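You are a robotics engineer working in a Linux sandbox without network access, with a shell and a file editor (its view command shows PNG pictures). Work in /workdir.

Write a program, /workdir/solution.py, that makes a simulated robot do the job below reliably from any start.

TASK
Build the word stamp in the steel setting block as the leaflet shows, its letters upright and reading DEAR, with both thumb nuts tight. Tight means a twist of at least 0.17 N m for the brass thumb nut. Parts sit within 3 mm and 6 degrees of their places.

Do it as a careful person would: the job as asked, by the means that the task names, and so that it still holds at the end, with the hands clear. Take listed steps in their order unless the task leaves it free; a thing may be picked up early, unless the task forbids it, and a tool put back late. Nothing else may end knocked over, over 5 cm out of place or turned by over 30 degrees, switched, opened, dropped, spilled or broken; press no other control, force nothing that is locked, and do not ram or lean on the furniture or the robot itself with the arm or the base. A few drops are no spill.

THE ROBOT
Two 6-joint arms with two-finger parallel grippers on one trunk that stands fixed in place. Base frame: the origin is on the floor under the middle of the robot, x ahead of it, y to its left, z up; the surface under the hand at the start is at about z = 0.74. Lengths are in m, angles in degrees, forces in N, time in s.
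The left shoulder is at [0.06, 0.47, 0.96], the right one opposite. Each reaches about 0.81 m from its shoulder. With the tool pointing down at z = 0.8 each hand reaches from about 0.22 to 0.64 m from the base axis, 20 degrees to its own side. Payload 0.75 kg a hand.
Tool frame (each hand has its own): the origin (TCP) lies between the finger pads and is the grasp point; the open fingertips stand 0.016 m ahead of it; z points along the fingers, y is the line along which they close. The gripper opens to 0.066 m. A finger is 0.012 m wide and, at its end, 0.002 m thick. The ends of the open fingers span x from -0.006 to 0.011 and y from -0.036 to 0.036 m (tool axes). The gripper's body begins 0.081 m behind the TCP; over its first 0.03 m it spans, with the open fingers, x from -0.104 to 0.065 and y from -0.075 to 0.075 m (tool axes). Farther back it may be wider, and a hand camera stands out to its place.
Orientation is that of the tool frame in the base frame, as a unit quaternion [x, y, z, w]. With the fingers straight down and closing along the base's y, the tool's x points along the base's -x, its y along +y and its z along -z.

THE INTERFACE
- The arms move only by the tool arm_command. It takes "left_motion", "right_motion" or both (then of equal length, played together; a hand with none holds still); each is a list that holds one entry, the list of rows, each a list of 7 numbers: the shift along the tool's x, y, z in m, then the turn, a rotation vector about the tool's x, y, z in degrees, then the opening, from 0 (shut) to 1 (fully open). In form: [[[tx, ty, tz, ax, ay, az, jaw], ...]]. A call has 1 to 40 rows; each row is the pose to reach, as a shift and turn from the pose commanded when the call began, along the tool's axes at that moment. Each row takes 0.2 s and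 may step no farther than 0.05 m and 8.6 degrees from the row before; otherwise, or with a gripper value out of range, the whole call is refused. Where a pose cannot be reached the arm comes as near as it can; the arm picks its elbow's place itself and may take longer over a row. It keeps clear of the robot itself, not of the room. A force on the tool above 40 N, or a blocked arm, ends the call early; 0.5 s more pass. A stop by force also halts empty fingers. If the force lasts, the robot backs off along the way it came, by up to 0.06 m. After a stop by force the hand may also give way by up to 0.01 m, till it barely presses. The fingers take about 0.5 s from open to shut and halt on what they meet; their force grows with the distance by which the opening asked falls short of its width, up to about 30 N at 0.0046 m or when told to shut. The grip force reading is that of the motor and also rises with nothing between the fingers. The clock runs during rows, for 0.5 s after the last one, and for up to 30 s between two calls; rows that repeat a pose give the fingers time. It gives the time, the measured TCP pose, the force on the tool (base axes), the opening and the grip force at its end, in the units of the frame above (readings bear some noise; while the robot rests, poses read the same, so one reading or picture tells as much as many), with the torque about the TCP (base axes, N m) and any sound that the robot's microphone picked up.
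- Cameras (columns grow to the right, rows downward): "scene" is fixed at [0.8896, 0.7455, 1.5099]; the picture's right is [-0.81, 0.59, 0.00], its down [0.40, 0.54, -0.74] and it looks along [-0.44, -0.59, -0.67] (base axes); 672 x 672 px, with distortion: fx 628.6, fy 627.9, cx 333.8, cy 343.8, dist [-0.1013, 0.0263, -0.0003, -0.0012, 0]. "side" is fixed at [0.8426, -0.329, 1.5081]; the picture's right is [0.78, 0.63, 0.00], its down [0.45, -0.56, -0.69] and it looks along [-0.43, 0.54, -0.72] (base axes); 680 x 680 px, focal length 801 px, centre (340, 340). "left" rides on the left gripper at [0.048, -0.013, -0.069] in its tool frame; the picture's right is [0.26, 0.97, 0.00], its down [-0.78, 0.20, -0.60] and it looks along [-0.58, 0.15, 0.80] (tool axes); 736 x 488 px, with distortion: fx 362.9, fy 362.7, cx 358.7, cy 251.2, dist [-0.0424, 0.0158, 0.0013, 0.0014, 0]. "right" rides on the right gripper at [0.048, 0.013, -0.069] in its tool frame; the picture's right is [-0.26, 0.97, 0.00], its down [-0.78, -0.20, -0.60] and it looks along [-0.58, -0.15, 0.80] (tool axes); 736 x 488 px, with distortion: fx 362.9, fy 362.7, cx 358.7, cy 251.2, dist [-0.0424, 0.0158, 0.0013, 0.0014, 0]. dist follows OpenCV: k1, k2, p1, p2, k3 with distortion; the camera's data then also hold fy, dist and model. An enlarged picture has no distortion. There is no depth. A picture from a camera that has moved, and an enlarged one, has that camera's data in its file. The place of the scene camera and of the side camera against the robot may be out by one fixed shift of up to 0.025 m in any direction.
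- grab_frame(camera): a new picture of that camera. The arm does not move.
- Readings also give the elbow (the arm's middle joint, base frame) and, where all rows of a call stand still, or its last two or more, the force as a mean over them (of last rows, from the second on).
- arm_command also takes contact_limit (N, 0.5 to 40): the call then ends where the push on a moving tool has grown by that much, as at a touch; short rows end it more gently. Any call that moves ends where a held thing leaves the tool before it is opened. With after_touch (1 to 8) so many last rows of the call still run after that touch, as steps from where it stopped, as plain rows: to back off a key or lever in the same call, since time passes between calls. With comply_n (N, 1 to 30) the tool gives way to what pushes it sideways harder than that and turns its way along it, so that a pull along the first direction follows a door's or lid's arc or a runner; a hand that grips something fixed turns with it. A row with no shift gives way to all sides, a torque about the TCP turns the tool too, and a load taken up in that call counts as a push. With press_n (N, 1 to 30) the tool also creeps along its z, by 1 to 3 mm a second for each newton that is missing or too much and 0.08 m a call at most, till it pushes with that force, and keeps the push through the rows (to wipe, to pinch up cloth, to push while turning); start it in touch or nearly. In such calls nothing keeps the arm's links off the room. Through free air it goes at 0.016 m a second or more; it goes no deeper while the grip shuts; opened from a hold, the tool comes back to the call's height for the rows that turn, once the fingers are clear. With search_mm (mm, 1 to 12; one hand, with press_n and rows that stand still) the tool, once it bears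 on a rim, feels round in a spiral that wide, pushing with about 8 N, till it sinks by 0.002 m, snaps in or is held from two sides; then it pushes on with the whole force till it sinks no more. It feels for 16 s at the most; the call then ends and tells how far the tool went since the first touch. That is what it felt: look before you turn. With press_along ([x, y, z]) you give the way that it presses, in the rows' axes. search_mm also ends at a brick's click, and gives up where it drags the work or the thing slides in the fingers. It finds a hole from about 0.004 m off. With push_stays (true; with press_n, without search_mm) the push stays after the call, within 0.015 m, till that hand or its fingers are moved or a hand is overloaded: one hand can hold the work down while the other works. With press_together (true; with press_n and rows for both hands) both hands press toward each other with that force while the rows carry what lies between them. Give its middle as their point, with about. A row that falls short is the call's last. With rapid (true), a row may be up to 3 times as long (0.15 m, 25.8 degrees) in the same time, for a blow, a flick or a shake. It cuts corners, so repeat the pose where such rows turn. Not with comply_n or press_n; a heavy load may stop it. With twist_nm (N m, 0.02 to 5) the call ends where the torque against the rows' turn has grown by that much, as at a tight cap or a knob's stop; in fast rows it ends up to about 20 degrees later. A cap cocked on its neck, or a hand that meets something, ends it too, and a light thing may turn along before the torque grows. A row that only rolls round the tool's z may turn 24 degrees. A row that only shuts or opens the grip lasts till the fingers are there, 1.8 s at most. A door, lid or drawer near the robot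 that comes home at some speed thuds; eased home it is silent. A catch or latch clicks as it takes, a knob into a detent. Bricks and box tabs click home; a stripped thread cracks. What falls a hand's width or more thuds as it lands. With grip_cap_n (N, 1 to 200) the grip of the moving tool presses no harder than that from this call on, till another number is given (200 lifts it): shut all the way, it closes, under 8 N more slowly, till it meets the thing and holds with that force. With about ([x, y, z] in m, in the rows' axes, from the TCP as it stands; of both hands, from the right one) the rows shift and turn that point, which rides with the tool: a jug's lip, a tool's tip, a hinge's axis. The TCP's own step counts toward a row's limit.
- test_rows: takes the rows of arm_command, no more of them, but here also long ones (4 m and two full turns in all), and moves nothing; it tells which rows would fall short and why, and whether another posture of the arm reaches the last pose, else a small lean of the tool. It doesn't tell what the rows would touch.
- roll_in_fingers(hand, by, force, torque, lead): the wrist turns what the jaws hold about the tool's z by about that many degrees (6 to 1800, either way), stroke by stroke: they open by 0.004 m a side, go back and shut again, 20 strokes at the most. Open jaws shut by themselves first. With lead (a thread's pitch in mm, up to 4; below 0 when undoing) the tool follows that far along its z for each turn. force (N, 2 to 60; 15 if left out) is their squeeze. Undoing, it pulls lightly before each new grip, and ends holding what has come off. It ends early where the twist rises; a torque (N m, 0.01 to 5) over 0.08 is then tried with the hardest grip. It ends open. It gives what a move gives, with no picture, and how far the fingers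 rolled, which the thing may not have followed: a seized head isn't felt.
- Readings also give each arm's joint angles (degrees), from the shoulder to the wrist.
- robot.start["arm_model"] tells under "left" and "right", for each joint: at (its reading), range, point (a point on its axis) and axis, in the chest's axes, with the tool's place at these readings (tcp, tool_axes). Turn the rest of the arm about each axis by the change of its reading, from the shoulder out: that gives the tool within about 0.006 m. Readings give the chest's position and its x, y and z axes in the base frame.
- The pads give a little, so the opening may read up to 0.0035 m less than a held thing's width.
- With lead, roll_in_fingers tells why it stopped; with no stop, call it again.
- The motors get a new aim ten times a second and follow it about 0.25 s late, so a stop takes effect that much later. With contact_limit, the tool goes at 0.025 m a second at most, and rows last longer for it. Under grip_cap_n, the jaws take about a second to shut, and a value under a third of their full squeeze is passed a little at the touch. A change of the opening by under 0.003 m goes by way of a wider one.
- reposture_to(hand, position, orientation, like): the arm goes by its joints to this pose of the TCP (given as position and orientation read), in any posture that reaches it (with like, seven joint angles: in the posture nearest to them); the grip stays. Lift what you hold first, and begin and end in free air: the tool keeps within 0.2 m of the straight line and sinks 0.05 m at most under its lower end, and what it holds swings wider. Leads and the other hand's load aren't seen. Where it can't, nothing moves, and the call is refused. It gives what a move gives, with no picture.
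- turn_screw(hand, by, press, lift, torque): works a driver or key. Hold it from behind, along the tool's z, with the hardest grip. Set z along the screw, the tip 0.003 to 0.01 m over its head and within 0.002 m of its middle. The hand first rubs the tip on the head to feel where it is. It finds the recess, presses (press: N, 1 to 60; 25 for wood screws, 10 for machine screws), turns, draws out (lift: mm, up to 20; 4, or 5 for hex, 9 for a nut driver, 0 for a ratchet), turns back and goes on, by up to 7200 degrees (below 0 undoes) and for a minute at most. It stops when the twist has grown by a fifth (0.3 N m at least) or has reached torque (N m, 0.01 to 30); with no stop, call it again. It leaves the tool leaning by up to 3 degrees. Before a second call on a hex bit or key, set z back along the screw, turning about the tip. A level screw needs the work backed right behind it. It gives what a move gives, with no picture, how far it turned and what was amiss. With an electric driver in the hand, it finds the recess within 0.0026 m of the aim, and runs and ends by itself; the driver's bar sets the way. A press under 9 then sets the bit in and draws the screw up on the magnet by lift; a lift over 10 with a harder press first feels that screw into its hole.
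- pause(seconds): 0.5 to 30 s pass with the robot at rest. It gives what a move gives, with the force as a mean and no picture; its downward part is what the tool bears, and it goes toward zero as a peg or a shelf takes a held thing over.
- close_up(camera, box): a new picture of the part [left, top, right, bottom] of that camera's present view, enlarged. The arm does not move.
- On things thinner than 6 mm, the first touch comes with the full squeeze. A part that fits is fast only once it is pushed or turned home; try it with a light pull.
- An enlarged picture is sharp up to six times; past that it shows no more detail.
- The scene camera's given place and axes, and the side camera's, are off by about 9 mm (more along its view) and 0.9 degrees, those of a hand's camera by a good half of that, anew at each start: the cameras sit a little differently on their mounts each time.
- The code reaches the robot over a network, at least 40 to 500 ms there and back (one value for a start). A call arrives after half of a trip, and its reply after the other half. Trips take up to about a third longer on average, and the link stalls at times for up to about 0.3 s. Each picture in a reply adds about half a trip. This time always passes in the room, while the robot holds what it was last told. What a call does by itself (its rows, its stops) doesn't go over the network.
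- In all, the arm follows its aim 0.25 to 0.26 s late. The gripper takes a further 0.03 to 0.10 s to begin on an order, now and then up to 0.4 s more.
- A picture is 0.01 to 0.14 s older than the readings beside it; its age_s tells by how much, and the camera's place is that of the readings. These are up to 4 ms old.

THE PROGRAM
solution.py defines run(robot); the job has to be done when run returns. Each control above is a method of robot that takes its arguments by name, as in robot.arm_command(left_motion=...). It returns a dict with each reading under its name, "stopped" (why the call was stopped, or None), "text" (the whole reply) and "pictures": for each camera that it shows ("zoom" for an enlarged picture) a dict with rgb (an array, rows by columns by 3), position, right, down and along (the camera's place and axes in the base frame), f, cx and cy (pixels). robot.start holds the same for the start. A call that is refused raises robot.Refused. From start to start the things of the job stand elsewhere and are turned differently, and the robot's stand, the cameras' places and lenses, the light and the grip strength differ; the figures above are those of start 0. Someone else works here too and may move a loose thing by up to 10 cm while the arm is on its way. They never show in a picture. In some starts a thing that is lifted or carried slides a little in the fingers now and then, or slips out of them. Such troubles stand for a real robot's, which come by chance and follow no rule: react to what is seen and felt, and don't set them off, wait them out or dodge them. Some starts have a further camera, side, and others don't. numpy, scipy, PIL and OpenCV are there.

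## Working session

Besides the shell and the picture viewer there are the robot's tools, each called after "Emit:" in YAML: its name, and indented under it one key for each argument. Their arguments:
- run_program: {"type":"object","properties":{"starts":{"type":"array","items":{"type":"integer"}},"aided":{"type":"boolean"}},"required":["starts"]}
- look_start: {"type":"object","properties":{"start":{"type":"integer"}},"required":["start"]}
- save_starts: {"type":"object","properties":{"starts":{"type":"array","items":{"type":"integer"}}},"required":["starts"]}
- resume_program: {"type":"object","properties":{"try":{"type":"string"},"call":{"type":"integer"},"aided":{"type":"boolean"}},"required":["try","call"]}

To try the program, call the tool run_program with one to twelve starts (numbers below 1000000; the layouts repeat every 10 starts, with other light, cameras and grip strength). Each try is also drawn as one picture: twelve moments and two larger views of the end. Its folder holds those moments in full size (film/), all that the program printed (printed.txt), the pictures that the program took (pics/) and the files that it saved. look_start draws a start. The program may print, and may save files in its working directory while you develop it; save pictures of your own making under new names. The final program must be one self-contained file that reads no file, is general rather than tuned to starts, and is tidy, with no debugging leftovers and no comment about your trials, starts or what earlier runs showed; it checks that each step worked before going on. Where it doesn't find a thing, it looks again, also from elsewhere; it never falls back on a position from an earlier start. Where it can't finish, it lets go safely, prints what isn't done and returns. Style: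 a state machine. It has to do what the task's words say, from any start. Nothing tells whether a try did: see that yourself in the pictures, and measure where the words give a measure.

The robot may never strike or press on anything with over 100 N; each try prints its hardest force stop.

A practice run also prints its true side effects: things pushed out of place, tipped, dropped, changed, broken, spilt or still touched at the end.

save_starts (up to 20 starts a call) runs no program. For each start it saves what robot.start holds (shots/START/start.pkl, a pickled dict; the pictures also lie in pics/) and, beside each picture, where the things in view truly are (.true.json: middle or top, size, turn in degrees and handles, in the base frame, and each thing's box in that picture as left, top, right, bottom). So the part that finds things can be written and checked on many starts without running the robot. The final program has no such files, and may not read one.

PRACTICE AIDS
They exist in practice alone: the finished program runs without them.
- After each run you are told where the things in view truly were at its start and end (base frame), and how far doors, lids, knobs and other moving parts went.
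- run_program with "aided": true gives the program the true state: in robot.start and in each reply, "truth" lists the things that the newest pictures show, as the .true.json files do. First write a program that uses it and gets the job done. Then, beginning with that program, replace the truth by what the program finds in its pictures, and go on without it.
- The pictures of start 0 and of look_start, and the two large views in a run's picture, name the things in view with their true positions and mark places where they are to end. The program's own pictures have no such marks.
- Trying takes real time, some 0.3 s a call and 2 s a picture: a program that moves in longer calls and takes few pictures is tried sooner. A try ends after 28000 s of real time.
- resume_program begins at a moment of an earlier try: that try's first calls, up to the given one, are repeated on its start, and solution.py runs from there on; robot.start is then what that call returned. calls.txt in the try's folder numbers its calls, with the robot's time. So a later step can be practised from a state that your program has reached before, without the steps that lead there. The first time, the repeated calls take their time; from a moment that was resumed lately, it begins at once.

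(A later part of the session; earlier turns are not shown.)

```bash
cd /workdir; cat src/d_parts.py
```

```text
# ---------------------------------------------------------------- the parts (mm)

WORD = 'DEAR'
PITCH, STUD_X = 21.5, 54.0
POCKET_FLOOR, FRAME_TOP, STUD_TIP = 10.0, 13.9, 50.0
LETTER_NECK, LETTER_TOP, PLATE_TOP, NUT_TOP = 17.0, 31.0, 9.7, 14.0
LETTER_SEAT = FRAME_TOP - LETTER_NECK
PLATE_SEAT = LETTER_SEAT + LETTER_TOP
NUT_SEAT = PLATE_SEAT + PLATE_TOP
NUT_WIDTH, THREAD_PITCH, THREAD_LENGTH = 25.0, 1.0, 6.0
FINGERTIP = 16.0
FOOT_BAR = [(-6.7, -10.1), (6.7, -10.1), (6.7, -8.55), (-6.7, -8.55)]
GLYPHS = {
    'D': [[(-5.3, 7.8), (-5.3, -5.2), (0.8, -5.2), (2.6, -4.8), (4.2, -3.9), (5.9, -1.7), (6.4, 0.6), (6.2, 3.4),
           (5.0, 5.7), (3.8, 6.8), (1.9, 7.5), (-0.6, 7.8)],
          [(-2.6, 5.8), (-0.1, 5.8), (2.3, 5.0), (3.4, 3.7), (3.8, 1.3), (3.4, -1.0), (1.5, -2.9), (-0.7, -3.2),
           (-2.6, -3.2)]],
    'E': [[(-4.9, 7.8), (-4.9, -5.2), (5.9, -5.2), (5.9, -3.2), (-2.2, -3.2), (-2.2, 0.4), (4.9, 0.4), (4.9, 2.4),
           (-2.2, 2.4), (-2.2, 5.8), (5.5, 5.8), (5.5, 7.8)]],
    'A': [[(-1.5, 7.7), (-6.3, -5.3), (-3.6, -5.3), (-2.4, -2.0), (2.6, -2.0), (3.8, -5.3), (6.5, -5.3), (1.7, 7.7)],
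          [(0.1, 5.7), (2.0, 0.0), (-1.8, 0.0)]],
    'R': [[(-5.7, 7.7), (-5.7, -5.3), (-3.0, -5.3), (-3.0, -0.4), (0.3, -0.4), (3.4, -5.3), (6.3, -5.3), (2.9, 0.1),
           (4.9, 1.3), (5.7, 2.7), (5.7, 4.6), (5.0, 6.2), (4.0, 7.0), (2.0, 7.7)],
          [(-3.0, 5.6), (1.9, 5.5), (2.9, 4.5), (2.9, 2.9), (1.7, 1.8), (-3.0, 1.8)]],
}


class Look:
    """How to find one sort of part.

    face: the height of its top face; spots: points on that face; paint(colours, which): whether the
    colours at those spots that show suit it; period: the turn after which it looks the same; grain
    (mm) and yaw_step: how finely to scan; faintest: the least answer of a scan that is followed up.
    """

    def __init__(self, shape, face, spots, paint, period, grain, yaw_step, faintest):
        self.yaws, self.surest = np.arange(0, period, yaw_step), 0.5
        self.shape, self.face, self.paint = shape, face, paint
        self.spots = np.array([(x, y, face) for x, y in spots]) * MM
        self.period, self.grain, self.yaw_step, self.faintest = period, grain, yaw_step, faintest
        self.corners = np.vstack([solid.points for solid in shape.solids])
        self.size = np.ptp(self.corners[:, :2], axis=0).max()


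def grey(colours, _):
    return np.median(np.ptp(colours, axis=1) / (colours.max(axis=1) + 25)) < 0.3


def red(colours, _):
    r, g, b = colours.T + 5
    return np.mean((r > 1.3 * g) & (g - b < 0.15 * (r - b))) > 0.6


def brass(colours, _):
    r, g, b = colours.T + 5
    inked = np.mean(g < 0.6 * np.percentile(g, 75)) > 0.1 and np.median(b / g) > 0.7
    return not inked and np.mean((g - b > 0.55 * (r - b)) & (g < 1.12 * r) & (b < 0.92 * g)) > 0.6


def wall(axis, length, top, bevel, *faces):
    """A wall along axis between two faces (place, inward), whose inward faces are bevelled at the top."""
    section = [(at - inward * back, z) for at, inward in faces for back, z in ((0, 0), (0, top - 1.3), (bevel, top))]
    return hull([(end, across, z) if axis == 'x' else (across, end, z)
                 for across, z in section for end in (-length / 2, length / 2)])


def block_look():
    lines = (rectangle(160, 62, 16) + rectangle(160, 62, 2.7) + uprights(160, 62, 2.7, 16) + rectangle(133.8, 41.4, 16)
             + rectangle(130.8, 38.8, POCKET_FLOOR) + rectangle(86, 22.8, POCKET_FLOOR))
    solids = [box(-80, 80, -31, 31, 0, POCKET_FLOOR)]
    for end in (-1, 1):
        solids += [wall('x', 160, 16, 1.3, (31 * end, 0), (19.4 * end, -end)),
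                   wall('y', 62, 16, 1.5, (80 * end, 0), (65.4 * end, -end))]
    spots = itertools.product(range(-70, 71, 14), (-26, 26))
    return Look(Shape(lines, solids=solids), 16, spots, grey, 180, 2.5, 3, 0.13)


def frame_look():
    lines = rectangle(130, 38, FRAME_TOP) + rectangle(130, 38, 0) + uprights(130, 38, 0, FRAME_TOP)
    for slot in range(4):
        lines += rectangle(16.9, 18.7, FRAME_TOP - 1.3, (slot - 1.5) * PITCH)
    studs = (-STUD_X, STUD_X)
    solids = [wall('y', 38, FRAME_TOP, 0.9, (x - 2.3, -1), (x + 2.3, 1)) for x in (-PITCH, 0, PITCH)]
    for end in (-1, 1):
        solids += [wall('x', 130, FRAME_TOP, 0.9, (19 * end, 0), (9.35 * end, -end)),
                   wall('y', 38, FRAME_TOP, 0.9, (65 * end, 0), (40.7 * end, -end)),
                   drum(STUD_X * end, (0, 3), (45, 3), (STUD_TIP, 1.2))]
    shape = Shape(lines, rods=[(x, 3, 16, 44) for x in studs], solids=solids)
    return Look(shape, FRAME_TOP, itertools.product(range(-60, 61, 12), (-15, 15)), grey, 180, 2.0, 3, 0.13)


def letter_look(letter):
    lines = (rectangle(19.6, 24, LETTER_TOP) + rectangle(20, 24, LETTER_NECK) + uprights(20, 24, LETTER_NECK, 30)
             + rectangle(16, 17.8, 2.3) + uprights(16, 17.8, 2.3, LETTER_NECK))
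    strokes = GLYPHS[letter] + [FOOT_BAR]
    for stroke in strokes:
        lines += outline(stroke, LETTER_TOP)
    spots = list(itertools.product(np.arange(-8, 8.1, 1), np.arange(-10.3, 10, 1)))
    inked = np.array([sum(cv2.pointPolygonTest(np.float32(s), p, False) > 0 for s in strokes) % 2 for p in spots])

    def printed(colours, which):
        light = colours.mean(axis=1)
        return light.std() > 8 and inked[which].std() > 0 and np.corrcoef(light, inked[which])[0, 1] < -0.72

    solids = [box(-10, 10, -12, 12, LETTER_NECK, LETTER_TOP), box(-8, 8, -8.9, 8.9, 0, LETTER_NECK)]
    return Look(Shape(lines, solids=solids), LETTER_TOP, spots, printed, 360, 1.0, 12, 0.15)


def handle_look():
    lines = rectangle(130, 28, PLATE_TOP) + rectangle(130, 28, 0) + uprights(130, 28, 0, PLATE_TOP)
    knob = drum(0, *[(43.8 + 13.2 * np.sin(a), 13.2 * np.cos(a)) for a in np.radians([-70, -35, 0, 35, 70])])
    shape = Shape(lines, rings=[(x, PLATE_TOP, 3.3) for x in (-STUD_X, STUD_X)], balls=[(43.8, 13.2)],
                  solids=[box(-65, 65, -14, 14, 0, PLATE_TOP), drum(0, (0, 10), (35, 8)), knob])
    return Look(shape, PLATE_TOP, itertools.product(range(-60, 61, 12), (-10, 10)), red, 180, 2.0, 3, 0.13)


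def nut_look():
    shape = Shape(rings=[(0, NUT_TOP, 11.95), (0, NUT_TOP, 3.35), (0, 4, 12.4)], rods=[(0, 12.5, 5, 13)],
                  solids=[drum(0, (4, 12.3), (NUT_TOP, 12.0))])
    spots = [(r * np.cos(a), r * np.sin(a)) for r in (6, 9.5) for a in np.radians(np.arange(0, 360, 30))]
    return Look(shape, NUT_TOP, spots, brass, 1, 1.0, 1, 0.2)


def leaflet_look():
    ends = (-200, 200)
    lines = rectangle(400, 194, 4) + [((x, -97, 4), (x, 54.6, 265)) for x in ends]
    board = hull([(x, y + back, z) for x in ends for y, z in ((-97, 4), (54.6, 265)) for back in (0, 2)])
    props = hull([(x, y, z) for x in (-135, 135) for y, z in ((-94, 4), (85, 4), (25, 205))])
    spots = itertools.product((-190, -175, -160, 160, 175, 190), range(-80, 90, 20))
    look = Look(Shape(lines, solids=[board, props, box(-200, 200, -97, 97, 0, 4)]), 4, spots, grey, 360, 4, 3, 0.05)
    look.yaws, look.surest = np.arange(-120, -59, 3), 0.75
    return look


def fingers_shape(opening):
    """The two fingers in the tool frame at this opening (m)."""
    lines, solids = [], []
    for sign in (-1, 1):
        def at(x, y, z):
            return x, sign * (opening / MM / 2 - 0.15 + y), z

        front, outer, back = at(9, 0, 16), at(9, 1.7, 16), at(-0.9, 0, 16)
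        lines += [(front, outer), (front, back), (outer, at(17.5, 18.1, -24)), (back, at(-14.5, 3.7, -24))]
        waist = [at(x, y, -34) for x in (19.6, -18) for y in (4.6, 22.3)]
        root = [at(x, y, z) for x in (29, -27) for y in (6, 27) for z in (-47, -62)]
        solids += [hull([front, outer, back, at(-0.9, 1.7, 16)] + waist), hull(waist + root)]
    return Shape(lines, solids=solids)


class Hold:
    """A way to grip a part: the fingertips reach deep mm past the point at, with this turn and lean.

    That point lies aside mm along the tool's x, where the pads are. Only a final hold will do for
    putting the part into its seat.
    """

    def __init__(self, at, deep, yaw, lean, width, cost=0.0, final=True, aside=1.2):
        self.tool = (shift(*np.multiply(at, MM)) @ turn('z', yaw) @ turn('y', 180 + lean)
                     @ shift(-aside * MM, 0, (deep - FINGERTIP) * MM))
        self.width, self.cost, self.final = width * MM, cost, final


class Part:
    """A thing of the job.

    mouth: how far (mm) over its seat it first meets what it goes into; play: how loosely it sits there.
    """

    def __init__(self, name, look, holds=(), mouth=0.0, play=None):
        self.name, self.look, self.holds, self.mouth, self.play = name, look, holds, mouth * MM, play
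        self.bulk, self.berth = look.shape.solids, 0.0
        self.skin = Solid(look.corners).skin(8 * MM) if holds else None

    def __repr__(self):
        return self.name


def make_parts():
    """The block, the frame, the handle, the letters in their order, the two nuts and the leaflet."""
    leans = (0, -10, 10, -20, 20, -30, 30, -40, 40)
    block = Part('setting block', block_look())
    frame = Part('frame', frame_look(),
                 [Hold((x, 0, 10), 2.5, yaw, lean, 38, abs(x) / 25)
                  for x in (0, -20, 20) for yaw in (0, 180) for lean in leans],
                 16 - POCKET_FLOOR, spread((0.25, 0.25, 0.1), (0.1, 0.05, 0.2)))
    handle = Part('handle', handle_look(),
                  [Hold((x, 0, 6), 3.5, yaw, lean, 28) for x, yaw in ((-18, 0), (18, 180)) for lean in leans],
                  STUD_TIP - PLATE_SEAT, spread((0.2, 0.2, 0.15), (0.15, 0.1, 0.2)))
    letter_holds = [Hold((0, 0, 24), 4.5, yaw, lean, 20 if yaw % 180 else 24, final=not yaw % 180, aside=3.2)
                    for yaw in (0, 90, 180, 270) for lean in leans + (-35, 35, -45, 45)]
    letters = [Part('letter ' + letter, letter_look(letter), letter_holds, FRAME_TOP - LETTER_SEAT,
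                    spread((0.3, 0.3, 0.15), (0.5, 0.5, 1.5))) for letter in WORD]
    # The first lean brings the wrist's middle over the stud, so that screwing moves the wrist's joints alone.
    nut, nut_holds = nut_look(), [Hold((0, 0, 10), 5.3, yaw, lean, NUT_WIDTH, final=abs(lean) < 2, aside=4.0)
                                  for yaw in range(0, 360, 30) for lean in (-1.07, -12, 12, -22, 22, -32, 32, -40, 40)]
    nuts = [Part(name + ' nut', nut, nut_holds, STUD_TIP - NUT_SEAT, spread((0.15, 0.15, 0.4), 0.5))
            for name in ('first', 'second')]
    leaflet = Part('leaflet', leaflet_look())
    leaflet.bulk = [hull([(x, y, z) for x in (-200, 200) for y, z in ((-99, 0), (97, 0), (97, 4), (55, 266))])]
    leaflet.berth = 4 * MM
    return [block, frame, handle] + letters + nuts + [leaflet]
```

```bash
cd /workdir; cat src/h_plan.py src/g_arm.py
```

```text
# ---------------------------------------------------------------- planning

REACH, STUD_REACH, EASY_REACH, STEADY_REACH = 0.6, 0.594, 0.585, 0.57
CLUTTER_Z = TABLE_Z + 0.04
FAR_X, FAR_Z = 0.585, 0.935
TRUNK_X, TRUNK_Z = 0.185, 0.85
PICK_GAP, LEAVE_GAP, STROKE_GAP = 6 * MM, 3 * MM, 4 * MM
RELAY_COST = 1.5
LONGEST_DRAW = 0.04
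FINGERS = np.vstack([solid.skin(spacing * MM) for solid, spacing in zip(fingers_shape(MM).solids, (5, 9, 5, 9))])
BULK = np.vstack([solid.skin(16 * MM) for solid in (
    box(-34, 28, -75, 75, -111, -81), box(-27, 29, -55, 55, -81, -62), box(-115, -34, -28, 28, -150, -90),
    box(28, 72, -40, 40, -111, -58), drum(0, (-240, 40), (-111, 40)))])


def at_trunk(points):
    return np.any((points[:, 0] < TRUNK_X) & (points[:, 2] < TRUNK_Z))


class Move:
    """One piece of handling: a part, the hand and its hold, and the place on a support where it is to go."""

    def __init__(self, part, side, hold, support, place):
        self.part, self.side, self.hold, self.support, self.place = part, side, hold, support, place


class Room:
    """Tells where a hand may be, among the known things other than the ones left out."""

    def __init__(self, belief, parts, but=()):
        self.belief, self.bodies = belief, []
        for part in parts:
            if part not in but and belief.knows(part):
                back = inv(belief.place(part))
                self.bodies += [(solid, back, part.berth) for solid in part.bulk]

    def gap(self, points):
        """How far the points keep from the things; more than 0.03 m counts as far."""
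        least, middle = 1.0, points.mean(axis=0)
        radius = np.linalg.norm(points - middle, axis=1).max() + 0.03
        for solid, back, berth in self.bodies:
            if solid.distance(apply(back, middle)) < radius:
                local = apply(back, points)
                near = np.all((local > solid.low - 0.03) & (local < solid.high + 0.03), axis=1)
                if near.any():
                    least = min(least, solid.distance(local[near]).min() - berth)
        return least

    def stretch(self, side, tool):
        """How far the wrist is from the shoulder at this tool pose."""
        return np.linalg.norm(apply(tool, (0, 0, -HAND)) - apply(self.belief.stand(side), shoulder_of(SIDES[side])))

    def arm_cost(self, side, tool):
        """How awkward this tool pose is for the arm and the body of the hand; inf where it can't be."""
        far, bulk = self.stretch(side, tool), apply(tool, BULK)
        lowest = bulk[:, 2].min()
        if far > REACH or lowest < TABLE_Z + 0.015 or at_trunk(bulk):
            return np.inf
        q = self.belief.readings_for(side, tool)
        if np.any(q < LIMITS[:, 0] + 6) or np.any(q > LIMITS[:, 1] - 6) or q[4] < 15:
            return np.inf
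        _, elbow, wrist, _ = links(SIDES[side], q)
        gap = min(self.gap(bulk), self.gap(np.linspace(elbow[:3, 3], wrist[:3, 3], 12) - 0.04 * UP))
        if gap < 4 * MM:
            return np.inf
        beyond = max(0.0, bulk[bulk[:, 2] < FAR_Z, 0].max(initial=0) - FAR_X)
        return (100 * max(0.0, far - EASY_REACH) + 80 * max(0.0, 0.016 - gap) + (150 * beyond) ** 2
                + 100 * max(0.0, TABLE_Z + 0.03 - lowest) + angle_between(tool[:3, 2], -UP) ** 2 / 800)

    def finger_gap(self, tool, opening):
        points = FINGERS.copy()
        points[:, 1] += np.sign(points[:, 1]) * opening / 2
        return self.gap(apply(tool, points))

    def cost(self, side, at, hold, gap):
        """How awkward it is to have a hold on a part at this pose, with the fingers gap away from it."""
        tool = at @ hold.tool
        cost = self.arm_cost(side, tool)
        if cost == np.inf:
            return cost
        free = self.finger_gap(shift(z=2.5 * MM) @ tool, min(hold.width + 2 * gap, FULL_OPENING))
        return np.inf if free < 0 else cost + 200 * max(0.0, 3 * MM - free)

    def passes(self, side, path, opening, load):
        """Whether the hand and its load (points in the tool frame) get along a path of joint readings."""
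        for q in path:
            tool = self.belief.tool(side, q)
            bulk = apply(tool, BULK)
            if self.gap(bulk) < 4 * MM or self.finger_gap(tool, opening) < 8 * MM:
                return False
            if np.any((bulk[:, 0] > FAR_X + 0.015) & (bulk[:, 2] < FAR_Z)) or at_trunk(bulk):
                return False
            if len(load) and self.gap(apply(tool, load)) < 12 * MM:
                return False
        return True

    def sector(self, side, nut, hold):
        """The last joint's angles at which a clockwise stroke through this hold on a nut may begin and end."""
        middle, ends = self.belief.readings_for(side, nut @ hold.tool)[5], []
        for way in (SIDES[side], -SIDES[side]):
            angles = np.arange(middle, 163 * way, 10 * way)
            tools = rolled(self.belief, side, nut, hold, angles[1:])
            free = itertools.takewhile(lambda tool: self.arm_cost(side, tool) < 4, tools)
            ends.append(middle + 10 * way * len(list(free)))
        return ends


def rolled(belief, side, nut, hold, angles):
    """The tool poses of a hold on a nut that is turned till the last joint reads these angles."""
    middle = belief.readings_for(side, nut @ hold.tool)[5]
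    return [nut @ turn('z', SIDES[side] * (angle - middle)) @ hold.tool for angle in angles]


def cheapest(options):
    """Of options (cost, ...) the possible ones, the cheapest first."""
    return sorted((option for option in options if option[0] < np.inf), key=lambda option: option[0])


def cheapest_at(room, options, at, gap):
    """The cheapest of options (cost, side, hold) once the part stands at this pose."""
    best = np.inf, None, None
    for cost, side, hold in options[:40]:
        if cost < best[0]:
            best = min(best, (cost + room.cost(side, at, hold, gap), side, hold), key=lambda option: option[0])
    return best


def holds_on(room, part):
    """The ways (cost, side, hold) to take a part where it stands, the cheapest first."""
    place = room.belief.place(part)
    return cheapest((hold.cost + room.cost(side, place, hold, PICK_GAP), side, hold)
                    for side, hold in itertools.product(SIDES, part.holds))


def plan_move(room, part, picks, support, seats, spots, misses):
    """The next move that brings a part to one of its seats on support, or to a spot from where it can go on.

    Each miss of the seat with the present hold speaks for setting the part down and taking it anew.
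    """
    under = room.belief.place(support)
    ends = {(side, hold): min(((room.cost(side, under @ seat, hold, LEAVE_GAP), seat) for seat in seats),
                              key=lambda option: option[0])
            for side, hold in itertools.product(SIDES, part.holds) if hold.final}
    best, move = np.inf, None
    for cost, side, hold in picks:
        cost += 0.6 * misses + (ends[side, hold][0] if hold.final else np.inf)
        if cost < best:
            best, move = cost, Move(part, side, hold, support, ends[side, hold][1])
    lasts = cheapest((hold.cost + cost, side, hold) for (side, hold), (cost, _) in ends.items())
    if not picks or not lasts:
        return None
    for spot in spots:
        if RELAY_COST + picks[0][0] + lasts[0][0] > best - 0.05:
            break
        cost, side, hold = cheapest_at(room, picks, spot, LEAVE_GAP)
        if RELAY_COST + cost + lasts[0][0] < best:
            cost += RELAY_COST + cheapest_at(room, lasts, spot, PICK_GAP)[0]
            if cost < best:
                best, move = cost, Move(part, side, hold, TABLE, inv(room.belief.place(TABLE)) @ spot)
    return move


def plan_screwing(room, nut, frame, seat):
    """The hand and hold that give the longest strokes on a nut that is on its stud."""
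    place, options = room.belief.place(frame) @ seat, []
    for side, hold in itertools.product(SIDES, nut.holds):
        cost = room.cost(side, place, hold, PICK_GAP) if hold.final else np.inf
        if cost < 4:
            options.append((cost + 300 / (np.ptp(room.sector(side, place, hold)) + 10), side, hold))
    return next((Move(nut, side, hold, frame, seat) for _, side, hold in cheapest(options)), None)


def stud_stretch(room, block):
    """With the block at this pose, how far the nearer arm has to stretch for the farther stud."""
    top = (POCKET_FLOOR + NUT_SEAT + FINGERTIP + NUT_TOP / 2) * MM
    tools = [hanging(apply(block, (end * STUD_X * MM, 0, top)), 0) for end in (-1, 1)]
    return max(min(room.stretch(side, tool) for side in SIDES) for tool in tools)


def draws_of(eyes, room, block, side):
    """The draws (cost, way) of the block over the table that an arm can make. It is stiff only toward its shoulder."""
    place = room.belief.place(block)
    heading = unit((shoulder_of(SIDES[side]) - place[:3, 3]) * (1, 1, 0))
    rim = apply(place, [np.add(a, share * np.subtract(b, a)) * MM
                        for a, b in rectangle(160, 62, 8) for share in np.linspace(0, 1, 20)])
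    cost = 0.03
    for length in np.arange(0.012, 0.11, 0.004):
        ahead = rim + heading * (length + 4 * MM)
        if room.gap(ahead) < 3 * MM:
            return
        cost += 0.01 * np.mean(~eyes.at_cells(eyes.bare, ahead))
        yield cost + 0.5 * length, length * heading


def plan_draw(eyes, room, block, sides, drawn):
    """The hand and the way of the next draw that brings the block's studs to where the arms are steady.

    drawn is the way that the block has been drawn so far. The way is nought where no draw is worth it.
    """
    options = []
    for draws in itertools.product(*([(0.0, np.zeros(3)), *draws_of(eyes, room, block, side)] for side in sides)):
        costs, ways = zip(*draws)
        far = stud_stretch(room, shift(*sum(ways)) @ room.belief.place(block))
        cost = (sum(costs) + 5 * max(0.0, far - STEADY_REACH) + 30 * max(0.0, far - STUD_REACH)
                + 10 * max(0.0, np.linalg.norm(drawn + sum(ways)) - LONGEST_DRAW))
        longer = np.linalg.norm(ways, axis=1).argmax()
        options.append((cost, sides[longer], ways[longer]))
    return cheapest(options)[0][1:]


def free_spots(eyes, room, part):
    """Poses on the bare table, in reach of both hands where possible, at which the part has room."""
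    space = cv2.distanceTransform(np.pad(eyes.bare, 1).astype(np.uint8), cv2.DIST_L2, 5)[1:-1, 1:-1] * CELL
    length, width = np.ptp(part.look.corners[:, :2], axis=0)
    spine = np.linspace(-1, 1, 7)[:, None] * (max(length - width, 0) / 2, 0, 0)
    xs, ys = np.meshgrid(np.arange(0.28, 0.5, 0.02), np.arange(-0.12, 0.3, 0.02))
    places = sorted(zip(xs.ravel(), ys.ravel()), key=lambda at: np.hypot(at[0] - 0.33, at[1]))
    table, taken = room.belief.place(TABLE)[2, 3], []
    for x, y in places:
        if len(taken) >= 12 or any(np.hypot(x - a, y - b) < 0.03 for a, b in taken):
            continue
        for yaw in np.arange(0, max(part.look.period, 90), 30):
            spot = shift(x, y, table) @ turn('z', yaw)
            if (eyes.at_cells(space, apply(spot, spine)).min() > width / 2 + 0.012
                    and room.gap(apply(spot, np.vstack([part.look.corners, spine]))) > 0.015):
                taken += [(x, y)] * ((x, y) not in taken)
                yield spot


# ---------------------------------------------------------------- moving

PLAY = np.array([0.12, 0.72, 0.33, 0.09, 0.1, 0.22])
FULL_OPENING = 0.066


class Trouble(Exception):
    """A step didn't work as it should."""


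def held_up(sign, q):
    """The aim at which the joints, were they free of friction, would sag to q."""
    reach = np.linalg.norm((links(sign, q)[2][:3, 3] - shoulder_of(sign))[:2])
    return q - (0, 1.8 * reach, 0.45, 0, 0, 0)


def line(sign, start, end, step=0.02):
    """Joint angles along the straight way from start to end, with the wrist kept within its range."""
    a, b = tool_at(sign, start)[:3, 3], tool_at(sign, end)[:3, 3]
    count = int(max(np.linalg.norm(b - a) / step, np.abs(end - start).max() / (step * 400))) + 1
    shares = np.arange(1, count) / count
    return [joints_for(sign, pose(tool_at(sign, start + s * (end - start))[:3, :3], a + s * (b - a)))
            for s in shares] + [end]


class Arm:
    """One arm, led joint by joint so that its sag and the play of its friction are made up for."""

    def __init__(self, robot, side):
        self.robot, self.side, self.sign = robot, side, SIDES[side]
        self.jaw = FULL_OPENING
        self.read(robot.start)
        self.lost_aim()
        self.mount = inv(self.tool) @ Picture(robot.start['pictures'][side]).given

    def read(self, reply):
        side = self.side
        self.reply = reply
        self.tool = pose(Rotation.from_quat(reply[side + '_orientation']).as_matrix(), reply[side + '_position'])
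        self.q = joints_for(self.sign, self.tool)
        self.opening = reply[side + '_gripper_width']
        self.push = reply.get(side + '_mean force', reply[side + '_ft_force'])[2]
        self.torque = -np.dot(reply[side + '_wrist_torque'], self.tool[:3, 2])

    def call(self, control, **arguments):
        try:
            self.read(getattr(self.robot, control)(**arguments))
        except self.robot.Refused as refusal:
            raise Trouble(f'{control} was refused: {refusal}')
        return self.reply

    def rows(self, steps, **options):
        """Plays rows given as poses from the present aim; tells why they were stopped, if they were."""
        jaw = float(np.clip(self.jaw / FULL_OPENING, 0, 1))
        rows = [[*step[:3].tolist(), *np.degrees(step[3:]).tolist(), jaw] for step in steps]
        stopped = self.call('arm_command', **{self.side + '_motion': [rows]}, **options)['stopped']
        if stopped:
            self.lost_aim()
        return stopped

    def anchor(self, q):
        """Goes to joint angles q through free air, after which the aim is known exactly."""
        aim = held_up(self.sign, q)
        tool = tool_at(self.sign, aim)
        self.call('reposture_to', hand=self.side, position=tool[:3, 3].tolist(),
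                  orientation=Rotation.from_matrix(tool[:3, :3]).as_quat().tolist(),
                  like=np.insert(q, 2, 0.0).tolist())
        self.aim, self.bias, self.way = aim, np.zeros(6), np.sign(q - self.q)

    def lost_aim(self):
        """After the robot has moved its aim by itself, the arm has sagged as far under it as friction lets it."""
        self.way = np.array([0.0, 1.0, 1.0, 0.0, 0.0, 0.0])
        self.aim, self.bias = held_up(self.sign, self.q) + self.way * PLAY, np.zeros(6)

    def visit(self, aims, **options):
        """Plays one row for each of these nearby aims; tells why it was stopped, if it was."""
        back = inv(tool_at(self.sign, self.aim))
        before, stopped = self.q, self.rows([step_of(back @ tool_at(self.sign, aim)) for aim in aims], **options)
        if not stopped:
            self.aim = aims[-1]
            self.way = np.where(np.abs(self.q - before) > 0.15, np.sign(self.q - before), self.way)
        return stopped

    def trim(self, change):
        """Turns the wrist's three joints a little. They stick in small moves, so they are shaken loose first."""
        wanted, aim = self.q[3:] + change, self.aim.copy()
        moved = np.abs(change) > (0.07, 0.07, 0.25)
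        aim[3:] = np.where(moved, wanted, self.q[3:]) + self.bias[3:]
        shaken = aim - np.r_[0, 0, 0, 1.0 * moved]
        stopped = self.visit([shaken, shaken, aim, aim])
        self.bias[3:] += 0.5 * moved * np.clip(wanted - self.q[3:], -0.5, 0.5)
        return stopped

    def sink(self, drop, straight):
        """Lowers the aim by the shoulder alone, or straight down with the wrist's help."""
        rates, change = jacobian(self.sign, self.q), np.zeros(6)
        joints, axes = ([1, 3, 4], [0, 1, 2]) if straight else ([1], [2])
        change[joints] = np.degrees(np.linalg.solve(rates[axes][:, joints], -drop * UP[axes]))
        return self.visit([self.aim + change * share for share in (0.5, 1, 1, 1)])

    def seek(self, down):
        """Presses along down (tool axes) and feels round for the hole that the held part is to sink into."""
        self.rows([np.zeros(6)] * 5, press_n=6, search_mm=3, press_along=down.tolist())
        self.lost_aim()

    def haul(self, path):
        """Leads the arm slowly along a path against a load, whose drag must not count toward the bias."""
        bias = self.bias.copy()
        stopped = self.follow(path, pace=0.12)
        self.bias = bias
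        return stopped

    def relax(self):
        """Takes the aim back to where the arm is, so that it no longer pulls or presses."""
        return self.visit(list(np.linspace(self.aim, held_up(self.sign, self.q) + self.bias, 4)[1:]))

    def roll(self, path, free, **options):
        """Plays a path that mainly turns the last joint; a free hand shows how far its aim is out.

        That shakes all joints but the shoulder loose, so elbow and wrist make up for where it sticks.
        """
        rates, fix = jacobian(self.sign, self.q)[:3], np.zeros(6)
        fix[2:5] = np.linalg.solve(rates[:, 2:5], rates[:, 1] * np.clip(path[0][1] - self.q[1], -PLAY[1], PLAY[1]))
        stopped = self.visit([held_up(self.sign, q) + self.bias + fix for q in path[:1] + path + path[-1:]], **options)
        if free and not stopped:
            miss = path[-1] + fix - self.q
            miss[1] -= np.clip(miss[1], -PLAY[1], PLAY[1])
            self.bias[:5] += 0.5 * np.clip(miss[:5], -1, 1)
        return stopped

    def follow(self, *legs, pace=1.0):
        """Leads the arm along paths of joint readings, halting between them; tells why it was stopped, if it was."""
        aims, turning_point = [self.aim], self.q.copy()
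        led = np.zeros(6, bool)
        for leg in legs:
            marks = aims[-1:]
            for q in leg:
                moved = np.abs(q - turning_point) > 0.03
                self.way = np.where(moved, np.sign(q - turning_point), self.way)
                turning_point = np.where(moved, q, turning_point)
                led |= moved
                aim = held_up(self.sign, q) + self.bias + self.way * PLAY
                marks += line(self.sign, marks[-1], np.where(led, aim, self.aim), 0.04)
            aims += self.paced(marks, pace) + marks[-1:]
        aims += aims[-1:]
        while len(aims) > 1:
            back = inv(tool_at(self.sign, aims[0]))
            steps = [step_of(back @ tool_at(self.sign, aim)) for aim in aims[1:41]]
            count = next((i for i, step in enumerate(steps) if np.linalg.norm(step[3:]) > 2.8), len(steps))
            stopped = self.rows(steps[:count])
            if stopped:
                return stopped
            aims = aims[count:]
            self.aim = aims[0]
        short = step_of(inv(self.tool) @ tool_at(self.sign, legs[-1][-1]))
        if np.linalg.norm(short[:3]) > 0.03 or np.degrees(np.linalg.norm(short[3:])) > 10:
            self.lost_aim()
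            return 'it fell short'
        self.bias += 0.4 * led * np.clip(legs[-1][-1] - self.q, -1, 1)
        return None

    def paced(self, aims, pace):
        """The aims as rows of an even pace that starts and ends gently."""
        tools = [tool_at(self.sign, aim) for aim in aims]
        steps = [step_of(inv(a) @ b) for a, b in zip(tools, tools[1:])]
        costs = [max(np.linalg.norm(s[:3]) / 0.035, np.degrees(np.linalg.norm(s[3:])) / 7.5) + 1e-6 for s in steps]
        marks = np.r_[0, np.cumsum(costs)] / pace
        times = np.linspace(0, 1, int(1.3 * marks[-1] + 1.5 * np.sqrt(marks[-1])) + 2)[1:]
        along = marks[-1] * (0.5 * times + 0.5 * times ** 2 * (3 - 2 * times))
        return list(np.array([np.interp(along, marks, joint) for joint in np.array(aims).T]).T)

    def grip(self, opening):
        self.jaw = min(opening, FULL_OPENING)
        self.rows([np.zeros(6)] * 3)

    def picture(self):
        picture = Picture(self.robot.grab_frame(camera=self.side)['pictures'][self.side])
        self.tool = picture.given @ inv(self.mount)
        self.q = joints_for(self.sign, self.tool)
        return picture
```

```bash
cd /workdir; cat src/b_vision.py; cat tools/devlog.py
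```

```text
# ---------------------------------------------------------------- pictures and edge fitting

class Picture:
    """One picture with its lens. Points are given in the camera's own frame."""

    def __init__(self, data):
        self.rgb = np.asarray(data['rgb'], np.float32)
        self.height, self.width = self.rgb.shape[:2]
        self.f = np.array([data['f'], data.get('fy', data['f'])], float)
        self.centre = np.array([data['cx'], data['cy']], float) - 0.5
        self.dist = np.array(data.get('dist', np.zeros(5)), float)
        axes = np.array([data['right'], data['down'], data['along']], float).T
        self.given = pose(Rotation.from_matrix(axes).as_matrix(), data['position'])
        self.smooth = cv2.GaussianBlur(self.rgb, (0, 0), 0.6)

    def pixels(self, points):
        depth = np.maximum(points[..., 2], 1e-4)
        x, y = points[..., 0] / depth, points[..., 1] / depth
        k1, k2, p1, p2, k3 = self.dist.tolist()
        r2 = np.minimum(x * x + y * y, 2.5)
        gain = 1 + r2 * (k1 + r2 * (k2 + r2 * k3))
        u = x * gain + 2 * p1 * x * y + p2 * (r2 + 2 * x * x)
        v = y * gain + 2 * p2 * x * y + p1 * (r2 + 2 * y * y)
        return np.stack([u, v], axis=-1) * self.f + self.centre

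    def rays(self, pixels):
        lens = np.array([[self.f[0], 0, self.centre[0]], [0, self.f[1], self.centre[1]], [0, 0, 1]])
        flat = cv2.undistortPoints(np.asarray(pixels, float).reshape(-1, 1, 2), lens, self.dist)[:, 0]
        return np.c_[flat, np.ones(len(flat))]

    def inside(self, pixels, margin=3):
        u, v = pixels[..., 0], pixels[..., 1]
        return (u > margin) & (u < self.width - 1 - margin) & (v > margin) & (v < self.height - 1 - margin)

    def sample(self, pixels, image=None):
        grid = np.asarray(pixels, np.float32)
        flat = grid.reshape(grid.shape[0], -1, 2)
        image = self.smooth if image is None else image
        out = cv2.remap(image, flat, None, cv2.INTER_LINEAR, borderMode=cv2.BORDER_REPLICATE)
        return out.reshape(grid.shape[:-1] + image.shape[2:])


def directions(image, blur):
    """For each pixel the direction of its edge as a doubled angle, of length 1 on a clear edge."""
    soft = cv2.GaussianBlur(image, (0, 0), max(0.6, blur / 2))
    add = np.ones((1, 3))
    gain = (max(1.0, blur / 1.5) / 4 / (25 + 0.12 * cv2.transform(soft, add))) ** 2
    gx, gy = cv2.Sobel(soft, -1, 1, 0), cv2.Sobel(soft, -1, 0, 1)
    xx, yy, xy = (cv2.transform(a * b, add) * gain for a, b in ((gx, gx), (gy, gy), (gx, gy)))
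    total = xx + yy + 0.04
    return cv2.GaussianBlur(cv2.merge([(xx - yy) / total, 2 * xy / total]), (0, 0), blur)


def doubled(along):
    """The doubled angle of the normal to edges that run along these directions."""
    t = unit(along)
    return np.c_[t[:, 1] ** 2 - t[:, 0] ** 2, -2 * t[:, 0] * t[:, 1]]


def unhidden(points, bodies):
    """Which points (camera frame) are behind none of bodies: (solids, pose in the camera, margin)."""
    seen = points[:, 2] > 0.01
    for solids, place, margin in bodies:
        back = inv(place)
        local = apply(back, points)
        for solid in solids:
            seen &= ~solid.hides(back[:3, 3], local, margin)
    return seen


class Edges:
    """The visible edge pieces of a shape at a guessed pose, and the steps in the picture near each."""

    def __init__(self, picture, shape, place, others, reach, piece_px=11):
        self.picture = picture
        eye = inv(place)[:3, 3]
        length = np.clip(piece_px * np.linalg.norm(eye - (0, 0, 0.015)) / picture.f[0], 1.5 * MM, 8 * MM)
        middles, spans = shape.pieces(eye, length)
        facing = unhidden(apply(place, middles), [(shape.solids, place, -0.3 * MM)])
        self.possible = facing.sum()
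        ends = [apply(place, middles + k * spans) for k in (-1, 1)]
        first, last = picture.pixels(ends[0]), picture.pixels(ends[1])
        keep = picture.inside(first) & picture.inside(last) & (np.linalg.norm(last - first, axis=1) > 1.5)
        keep &= facing & unhidden(ends[0], others) & unhidden(ends[1], others)
        self.points = middles[keep]
        self.count = len(self.points)
        if not self.count:
            return
        self.origin = picture.pixels(apply(place, self.points))
        self.half = half = (last - first)[keep] / 2
        self.normal = unit(half[:, ::-1] * (1, -1))
        self.offsets = np.arange(-reach, reach + 0.25, 0.5)
        wide = np.arange(-reach - 1, reach + 1.25, 0.5)
        grid = (self.origin[:, None, None] + wide[None, :, None, None] * self.normal[:, None, None]
                + np.linspace(-1, 1, 7)[None, None, :, None] * half[:, None, None])
        profile = picture.sample(grid).mean(axis=2)
        step = np.linalg.norm(profile[:, 4:] - profile[:, :-4], axis=2)
        self.step = step / (25 + 0.35 * (profile[:, 4:] + profile[:, :-4]).mean(axis=2) / 2)
        middle, before, after = self.step[:, 1:-1], self.step[:, :-2], self.step[:, 2:]
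        peak = (middle > before) & (middle >= after) & (middle > 0.08)
        self.strength = np.where(peak, middle / (middle + 0.35), 0)
        bend = np.minimum(before - 2 * middle + after, -1e-6)
        self.peaks = self.offsets[1:-1] + 0.5 * np.clip(0.5 * (before - after) / bend, -1, 1)

    def moved(self, points):
        """How far along their normals the pieces lie from where they were sought (camera frame)."""
        return ((self.picture.pixels(points) - self.origin) * self.normal).sum(axis=-1)

    def rates(self, place):
        """Pixels along the normals for each of the six small moves of the shape in its own frame."""
        now = self.moved(apply(place, self.points))
        return np.stack([(self.moved(apply(place @ pose_of(d), self.points)) - now) / 1e-5
                         for d in np.eye(6) * 1e-5], axis=1), now

    def match(self, now, sigma):
        """For each piece the way to the likeliest step in the picture, and its weight."""
        gap = self.peaks - now[:, None]
        score = self.strength / (1 + (gap / sigma) ** 2) ** 2
        best = score.argmax(axis=1)
        rows = np.arange(self.count)
        return gap[rows, best], score[rows, best]


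def hunt(picture, shape, place, cov, others):
    """The pose near place whose edges lie best on the picture's, from a cloud of tries that shrinks."""
    edges = Edges(picture, shape, place, others, 2, piece_px=9)
    if edges.count < 8:
        return place
    pick = np.linspace(0, edges.count - 1, min(edges.count, 140)).astype(int)
    points, normals, origin = edges.points[pick], doubled(edges.half[pick]), edges.origin[pick]
    root = np.linalg.cholesky(cov)
    levers = np.array([((d[:3] + np.cross(d[3:], points)) @ place[:3, :3].T).ravel() for d in np.eye(6)])

    def project(tries):
        moved = (tries @ root.T @ levers).reshape(len(tries), -1, 3) + apply(place, points)
        return picture.pixels(moved.astype(np.float32))

    random = np.random.default_rng(0)
    tries = np.vstack([np.zeros(6), random.standard_normal((3000, 6)) * 1.3])
    scatter = np.sqrt(((project(tries[:100]) - origin) ** 2).sum(axis=2).mean())
    width = 1.3
    while scatter > 2.5:
        field = directions(picture.rgb, min(max(1.0, scatter / 6), 6.0))
        pixels = project(tries)
        found = picture.sample(pixels, field) * picture.inside(pixels)[..., None]
        score = found.reshape(len(tries), -1) @ normals.ravel() / len(points)
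        best = tries[np.argsort(0.002 * (tries ** 2).sum(axis=1) - score)[:30]]
        scatter, width = scatter / 2.2, width / 2.2
        tries = np.vstack([best, np.repeat(best, 50, axis=0) + random.standard_normal((1500, 6)) * width])
    return place @ pose_of(root @ tries[0])


class Sight:
    """The pose of a shape in a picture, fitted to its edges from start under a prior (place, cov).

    score is the share of its visible edges that were found; weakest is that share among the edges along it
    or among those across it, whichever is less. The picture alone asks for the move d from self.place that
    makes d'.info.d / 2 - pull.d smallest.
    """

    def __init__(self, picture, shape, place, cov, start, others):
        self.place, self.score, self.weakest = start, 0.0, 0.0
        firmness = np.linalg.inv(cov)
        for reach, sigma in ((9, 3.5), (6, 2.0), (4, 1.0), (3, 0.8)):
            edges = Edges(picture, shape, self.place, others, reach)
            if edges.count < 8:
                return
            rates, now = edges.rates(self.place)
            off, move = step_of(inv(place) @ self.place), np.zeros(6)
            for _ in range(5):
                gap, weight = edges.match(now + rates @ move, sigma)
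                self.info = rates.T @ (rates * weight[:, None]) * 3
                ask = rates.T @ (weight * gap) * 3 - firmness @ (off + move)
                move += np.linalg.solve(self.info + firmness, ask)
            self.place = self.place @ pose_of(move)
        self.pull = firmness @ (off + move)
        found, across = (np.abs(gap) < 1.2) & (weight > 0.1), unit(rates[:, :2]) ** 2
        self.score = found.mean()
        self.weakest = ((found @ across + 3 * self.score) / (across.sum(axis=0) + 3)).min()


def scan(picture, look, table, bounds, others, keep):
    """Likely poses (camera frame) of a part that stands on the plane table, within bounds of it.

    The picture is laid flat at the height of the part's face, and the face's edges are tried there.
    """
    middles, spans = look.shape.pieces(np.array([0.0, 0.0, 1.0]), look.grain * MM)
    flat = (np.abs(middles[:, 2] - look.face * MM) < 1.5 * MM) & (spans[:, 2] == 0)
    grain = look.grain * MM
    middles, spans = middles[flat, :2] / grain, spans[flat, :2]
    half = int(np.linalg.norm(middles, axis=1).max()) + 2
    xs, ys = (np.arange(low - half * grain, high + half * grain, grain) for low, high in bounds)
    grid = apply(table, np.dstack([*np.meshgrid(xs, ys), np.full((len(ys), len(xs)), look.face * MM)]))
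    pixels = picture.pixels(grid)
    seen = picture.inside(pixels) & (grid[..., 2] > 0.4 * np.linalg.norm(grid, axis=2))
    sparse = grid[::4, ::4]
    free = unhidden(sparse.reshape(-1, 3), others).reshape(sparse.shape[:2]).astype(np.uint8)
    seen &= cv2.resize(cv2.erode(free, None), None, fx=4, fy=4)[:len(ys), :len(xs)] > 0
    if not seen.any():
        return []
    rows, columns = np.nonzero(seen)
    top, left = max(rows.min() - 2 * half, 0), max(columns.min() - 2 * half, 0)
    crop = np.s_[top:rows.max() + 2 * half + 1, left:columns.max() + 2 * half + 1]
    shrink = grain * picture.f[0] / np.median(np.linalg.norm(grid[seen], axis=1))
    source = cv2.GaussianBlur(picture.rgb, (0, 0), max(0.3, 0.4 * shrink))
    field = directions(picture.sample(pixels[crop], source), 0.8) * seen[crop][..., None]
    best = best_yaw = None
    for yaw in look.yaws:
        rot = turn('z', yaw)[:2, :2]
        cells = np.rint(middles @ rot.T).astype(int) + half
        stencil = np.zeros((2 * half + 1, 2 * half + 1, 2), np.float32)
        np.add.at(stencil, (cells[:, 1], cells[:, 0]), doubled(spans @ rot.T))
        response = cv2.matchTemplate(field, stencil, cv2.TM_CCORR) / len(cells)
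        if best is None:
            best, best_yaw = response, np.zeros(response.shape)
        best_yaw[response > best] = yaw
        best = np.maximum(best, response)
    found = []
    while len(found) < keep and best.max() > look.faintest:
        row, column = np.unravel_index(best.argmax(), best.shape)
        found.append(table @ shift(xs[left + column + half], ys[top + row + half]) @ turn('z', best_yaw[row, column]))
        cv2.circle(best, (int(column), int(row)), int(0.012 / grain), 0, -1)
    return found
# ---- dev logging (appended at build time only)
import sys,pickle,time,traceback,os
np.set_printoptions(precision=2,suppress=True,linewidth=200)
_LOG=open('log.txt','w'); _N=[0]; _J=[None]
def log(*a): print(*a,file=_LOG,flush=True)
def S6(T): return step_of(T)*[1e3,1e3,1e3,57.296,57.296,57.296]
def draw(pic,items,others=(),img=None):
    im=np.ascontiguousarray(pic.rgb[:,:,::-1].astype(np.uint8)) if img is None else img
    for shape,place in items:
        e=Edges(pic,shape,place,others,3,piece_px=9)
        if not e.count: continue
        g,w=e.match(np.zeros(e.count),1.0)
        for p,ww in zip(e.origin,w):
            cv2.circle(im,tuple(int(round(v*16)) for v in p),14,(0,255,0) if ww>0.15 else (255,0,255),-1,cv2.LINE_AA,4)
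    return im
def overlay(eyes):
    B=eyes.belief; im=draw(eyes.picture,[(eyes.fingers,B.between(eyes.camera,eyes.side)[0])])
    for p in eyes.parts:
        if B.knows(p): im=draw(eyes.picture,[(p.look.shape,B.between(eyes.camera,p)[0])],eyes.screens(B,[p]),im)
    return im
_pend=[None]
def _flush():
    if _pend[0]:
        eyes,name=_pend[0]; _pend[0]=None
        im=overlay(eyes); cv2.putText(im,name,(5,20),0,.6,(0,255,255),2); cv2.imwrite(name+'.jpg',im)
def _wrap(cls,name,after=None,before=None):
    f=getattr(cls,name)
    def g(self,*a,**k):
        if before: before(self,*a,**k)
        r=f(self,*a,**k)
        if after: after(self,r,*a,**k)
        return r
    setattr(cls,name,g)
def _call(self,r,control,**k):
    _N[0]+=1
    if control not in('grab_frame','close_up'):
        log('   #%d t%.0f %s %s xyz'%(_N[0],r['clock'],self.side[0],control[:4]),self.tool[:3,3]*1e3,'F',np.array(r.get(self.side+'_mean force',r[self.side+'_ft_force'])),'w %.1f'%(self.opening*1e3),'g %.0f'%r[self.side+'_gripper_force'],r['stopped'] or '', *[l for l in r['text'].split('\n') if 'sound' in l or 'heard' in l or 'short' in l])
    if control=='roll_in_fingers': log(r['text'])
_wrap(Arm,'call',_call,lambda s,c,**k:_flush())
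_wrap(Arm,'picture',lambda s,r,*a:_N.__setitem__(0,_N[0]+1),lambda s,*a:_flush())
_L={}
_wrap(Sight,'__init__',lambda s,r,*a:_L.__setitem__('s',s))
_wrap(Belief,'learn',lambda s,r,c,k,si,z:_L.update(chi=r,l=si))
def _look(self,r,side):
    _pend[0]=(self.eyes,'v%03d'%_N[0]); log('  look v%03d'%_N[0],side)
    B=self.eyes.belief; P=self.parts; ix=lambda k:P.index(k) if k in P else k
    pickle.dump(dict(x=B.x,cov=B.cov,support={ix(k):ix(v) for k,v in B.support.items()},base={ix(k):v for k,v in B.base.items()},joints=B.joints,side=side,opening=self.arms[side].opening,bare=np.packbits(self.eyes.bare),truth=self.arms[side].reply.get('truth')),open('v%03d.pkl'%_N[0],'wb'))
_wrap(Hands,'look',_look)
def _rel(self,part):
    B=self.belief
    if not B.knows(part): return ''
    return '%s %s'%(B.support[part],S6(B.between(B.support[part],part)[0]))
_sight=Eyes.sight
def _s(self,belief,part,slack,pinned=False,least=.3):
    r=_sight(self,belief,part,slack,pinned,least); s=_L['s']
    sh=self.share(belief,part,s.place) if not pinned and s.score else 0
    if sh and (slack.any() or (not r and sh>max(least,.3))): log('     sight',part,'ok' if r else 'NO','%.2f,%.2f/%.2f'%(s.score,s.weakest,sh),'moved',S6(inv(belief.between(self.camera,part)[0])@s.place))
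    return r
Eyes.sight=_s
_wrap(Eyes,'track',lambda s,r,p,*a,**k:r and log('      ->',p,'on',_rel(s,p),'chi %.0f'%_L['chi']))
_wrap(Eyes,'agrees',lambda s,r,p,*a:r or log('      surprise',p,'%.0f'%_L['chi']))
def _roll(s,r,move,level,stops,free,**k):
    arm=s.arms[move.side]; log('      roll%s q5 %.0f twist %.3f T %.3f Fz %.0f h %.2f lvl %.1f'%('' if free else '*',arm.q[5],arm.sign*(arm.q[5]-arm.aim[5])*.107,arm.torque,arm.push,s.height(move)*1e3,level*1e3),'astray',s.astray(move).round(1),'lag',(arm.aim-arm.q)[1:3],*(['bias',arm.bias[:5]] if free else []),r or '')
_wrap(Hands,'roll',_roll)
_wrap(Hands,'wind_back',lambda s,r,move,*a:log('      wound h %.2f turns %.2f gap %.2f'%(s.height(move)*1e3,s.turns.get(move.part,0),s.belief.between(s.parts[2],move.part)[0][2,3]*1e3-PLATE_TOP),'astray',s.astray(move).round(1),'handle',_rel(s,s.parts[2]),'block',S6(s.belief.place(s.parts[0]))[[0,1,5]]))
_wrap(Arm,'haul',lambda s,r,p:log('      haul lag',s.aim-s.q,'miss',p[-1]-s.q))
_wrap(Hands,'tighten',lambda s,r,m,t:log('      tightened to',t,'loose',r))
MOST_TROUBLES=7
_wrap(Hands,'sector',lambda s,r,*a:log('      sector',np.array(r)))
_wrap(Hands,'draw',None,lambda s,m,way:log('      draw',way*1e3))
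_wrap(Hands,'insert',lambda s,r,m,*a:log('      inserted',r,'%.1f'%(s.height(m)*1e3)))
_wrap(Job,'seat_of',lambda s,r,p:log('      sits',p,r is not None,_rel(s,p)))
_wrap(Arm,'trim',None,lambda s,c:log('      trim',c))
_wrap(Eyes,'find',lambda s,r,p,*a,**k:log('     find',p,r,*(['%.2f,%.2f'%(_L['l'].score,_L['l'].weakest),_rel(s,p)] if r else [])))
_wrap(Eyes,'gauge_fingers',lambda s,r:log('     gauge',r))
_OFF=['']
_wrap(Hands,'offset',lambda s,r,key,goal:log('      off',key,r[0]*1e3,np.degrees(r[1])) if sys._getframe(2).f_code.co_name in('lower','centre') else None)
def _mv(m): return 'None' if m is None or m.hold is None else '%s %s hold %s -> %s %s'%(m.part,m.side,np.r_[m.hold.tool[:3,3]*1e3,yaw_of(m.hold.tool@turn('y',180)),angle_between(m.hold.tool[:3,2],-UP)],m.support,S6(m.place))
def _dump(job,state):
    B=job.eyes.belief; P=job.parts; ix=lambda k:P.index(k) if k in P else k; m=job.move
    plain=lambda o:{k:v for k,v in vars(o).items() if isinstance(v,(int,float,str,set,np.ndarray,np.floating))}
    pickle.dump(dict(x=B.x,cov=B.cov,support={ix(k):ix(v) for k,v in B.support.items()},base={ix(k):v for k,v in B.base.items()},joints=B.joints,bare=np.packbits(job.eyes.bare),
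        arms={s:plain(a) for s,a in job.hands.arms.items()},hands=plain(job.hands),lost={ix(k):v for k,v in job.hands.lost.items()},turns={ix(k):v for k,v in job.hands.turns.items()},steps=[(ix(p),w.name) for p,w in job.steps],job=plain(job),state=state,
        move=m and (ix(m.part),m.side,m.part.holds.index(m.hold) if m.hold in m.part.holds else 0,ix(m.support),m.place)),open('s%03d_%s.pkl'%(_N[0],state),'wb'))
class _Start:
    """robot whose start holds what a fresh Arm needs"""
    def __init__(s,robot,run):
        import json
        s._r=robot; s.start=dict(robot.start); s.start['pictures']={}
        for side in SIDES:
            d=json.load(open(run+'/pics/000_%s.json'%side)) if os.path.exists(run+'/pics/000_%s.json'%side) else json.load(open('/workdir/start0/pics/000_%s.json'%side)); d['rgb']=np.zeros((8,8,3)); s.start['pictures'][side]=d
    def __getattr__(s,k): return getattr(s._r,k)
def load_job(robot,run,name):
    run='/workdir/runs/'+run; d=pickle.load(open(run+'/'+name+'.pkl','rb')); job=Job(_Start(robot,run)); P=job.parts; ix=lambda k:P[k] if isinstance(k,int) else k
    B=job.eyes.belief; B.x,B.cov,B.joints=d['x'],d['cov'],d['joints']; _N[0]=int(name[1:4])
    B.support={ix(k):ix(v) for k,v in d['support'].items()}; B.base={ix(k):v for k,v in d['base'].items()}
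    job.eyes.bare=np.unpackbits(d['bare'])[:job.eyes.bare.size].reshape(job.eyes.bare.shape)>0
    for s,a in job.hands.arms.items():
        a.mount=B.base[s,'mount']
        if 'arms' in d: vars(a).update({k:v for k,v in d['arms'][s].items() if k not in('q','tool')})
    if 'arms' in d:
        vars(job.hands).update(d['hands']); m=d['move']
        if 'steps' in d: job.steps=[(P[i],Work[w]) for i,w in d['steps']]; vars(job).update(d['job']); job.hands.lost={P[k]:v for k,v in d['lost'].items()}; job.hands.turns={P[k]:v for k,v in d.get('turns',{}).items()}
        else: job.steps=job.steps[len(d['done']):]
        if m:
            if isinstance(m[2],int): h=P[m[0]].holds[m[2]]
            else: h=Hold((0,0,0),0,0,0,0); vars(h).update(m[2])
            job.move=Move(P[m[0]],m[1],h,ix(m[3]),m[4])
        job.hands.look(m[1] if m else 'left')
    return job,d
for _st in State:
    if hasattr(Job,_st.name.lower()):
        _wrap(Job,_st.name.lower(),(lambda s,r:log('  move',_mv(s.move))) if _st.name=='CHOOSE' else None,(lambda n:lambda s:(log('==',n,s.move.part if s.move else '','at',_N[0],'cpu %.0f'%time.process_time()),_dump(s,n)))(_st.name))
_ti=Trouble.__init__
def _t(self,*a): log('!! TROUBLE',*a); _ti(self,*a)
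Trouble.__init__=_t
_print=print
def print(*a,**k):
    _print(*a,**k)
    if 'file' not in k: log('>>',*a)
_run=run
def run(robot):
    try: _run(robot)
    finally: _flush()
```

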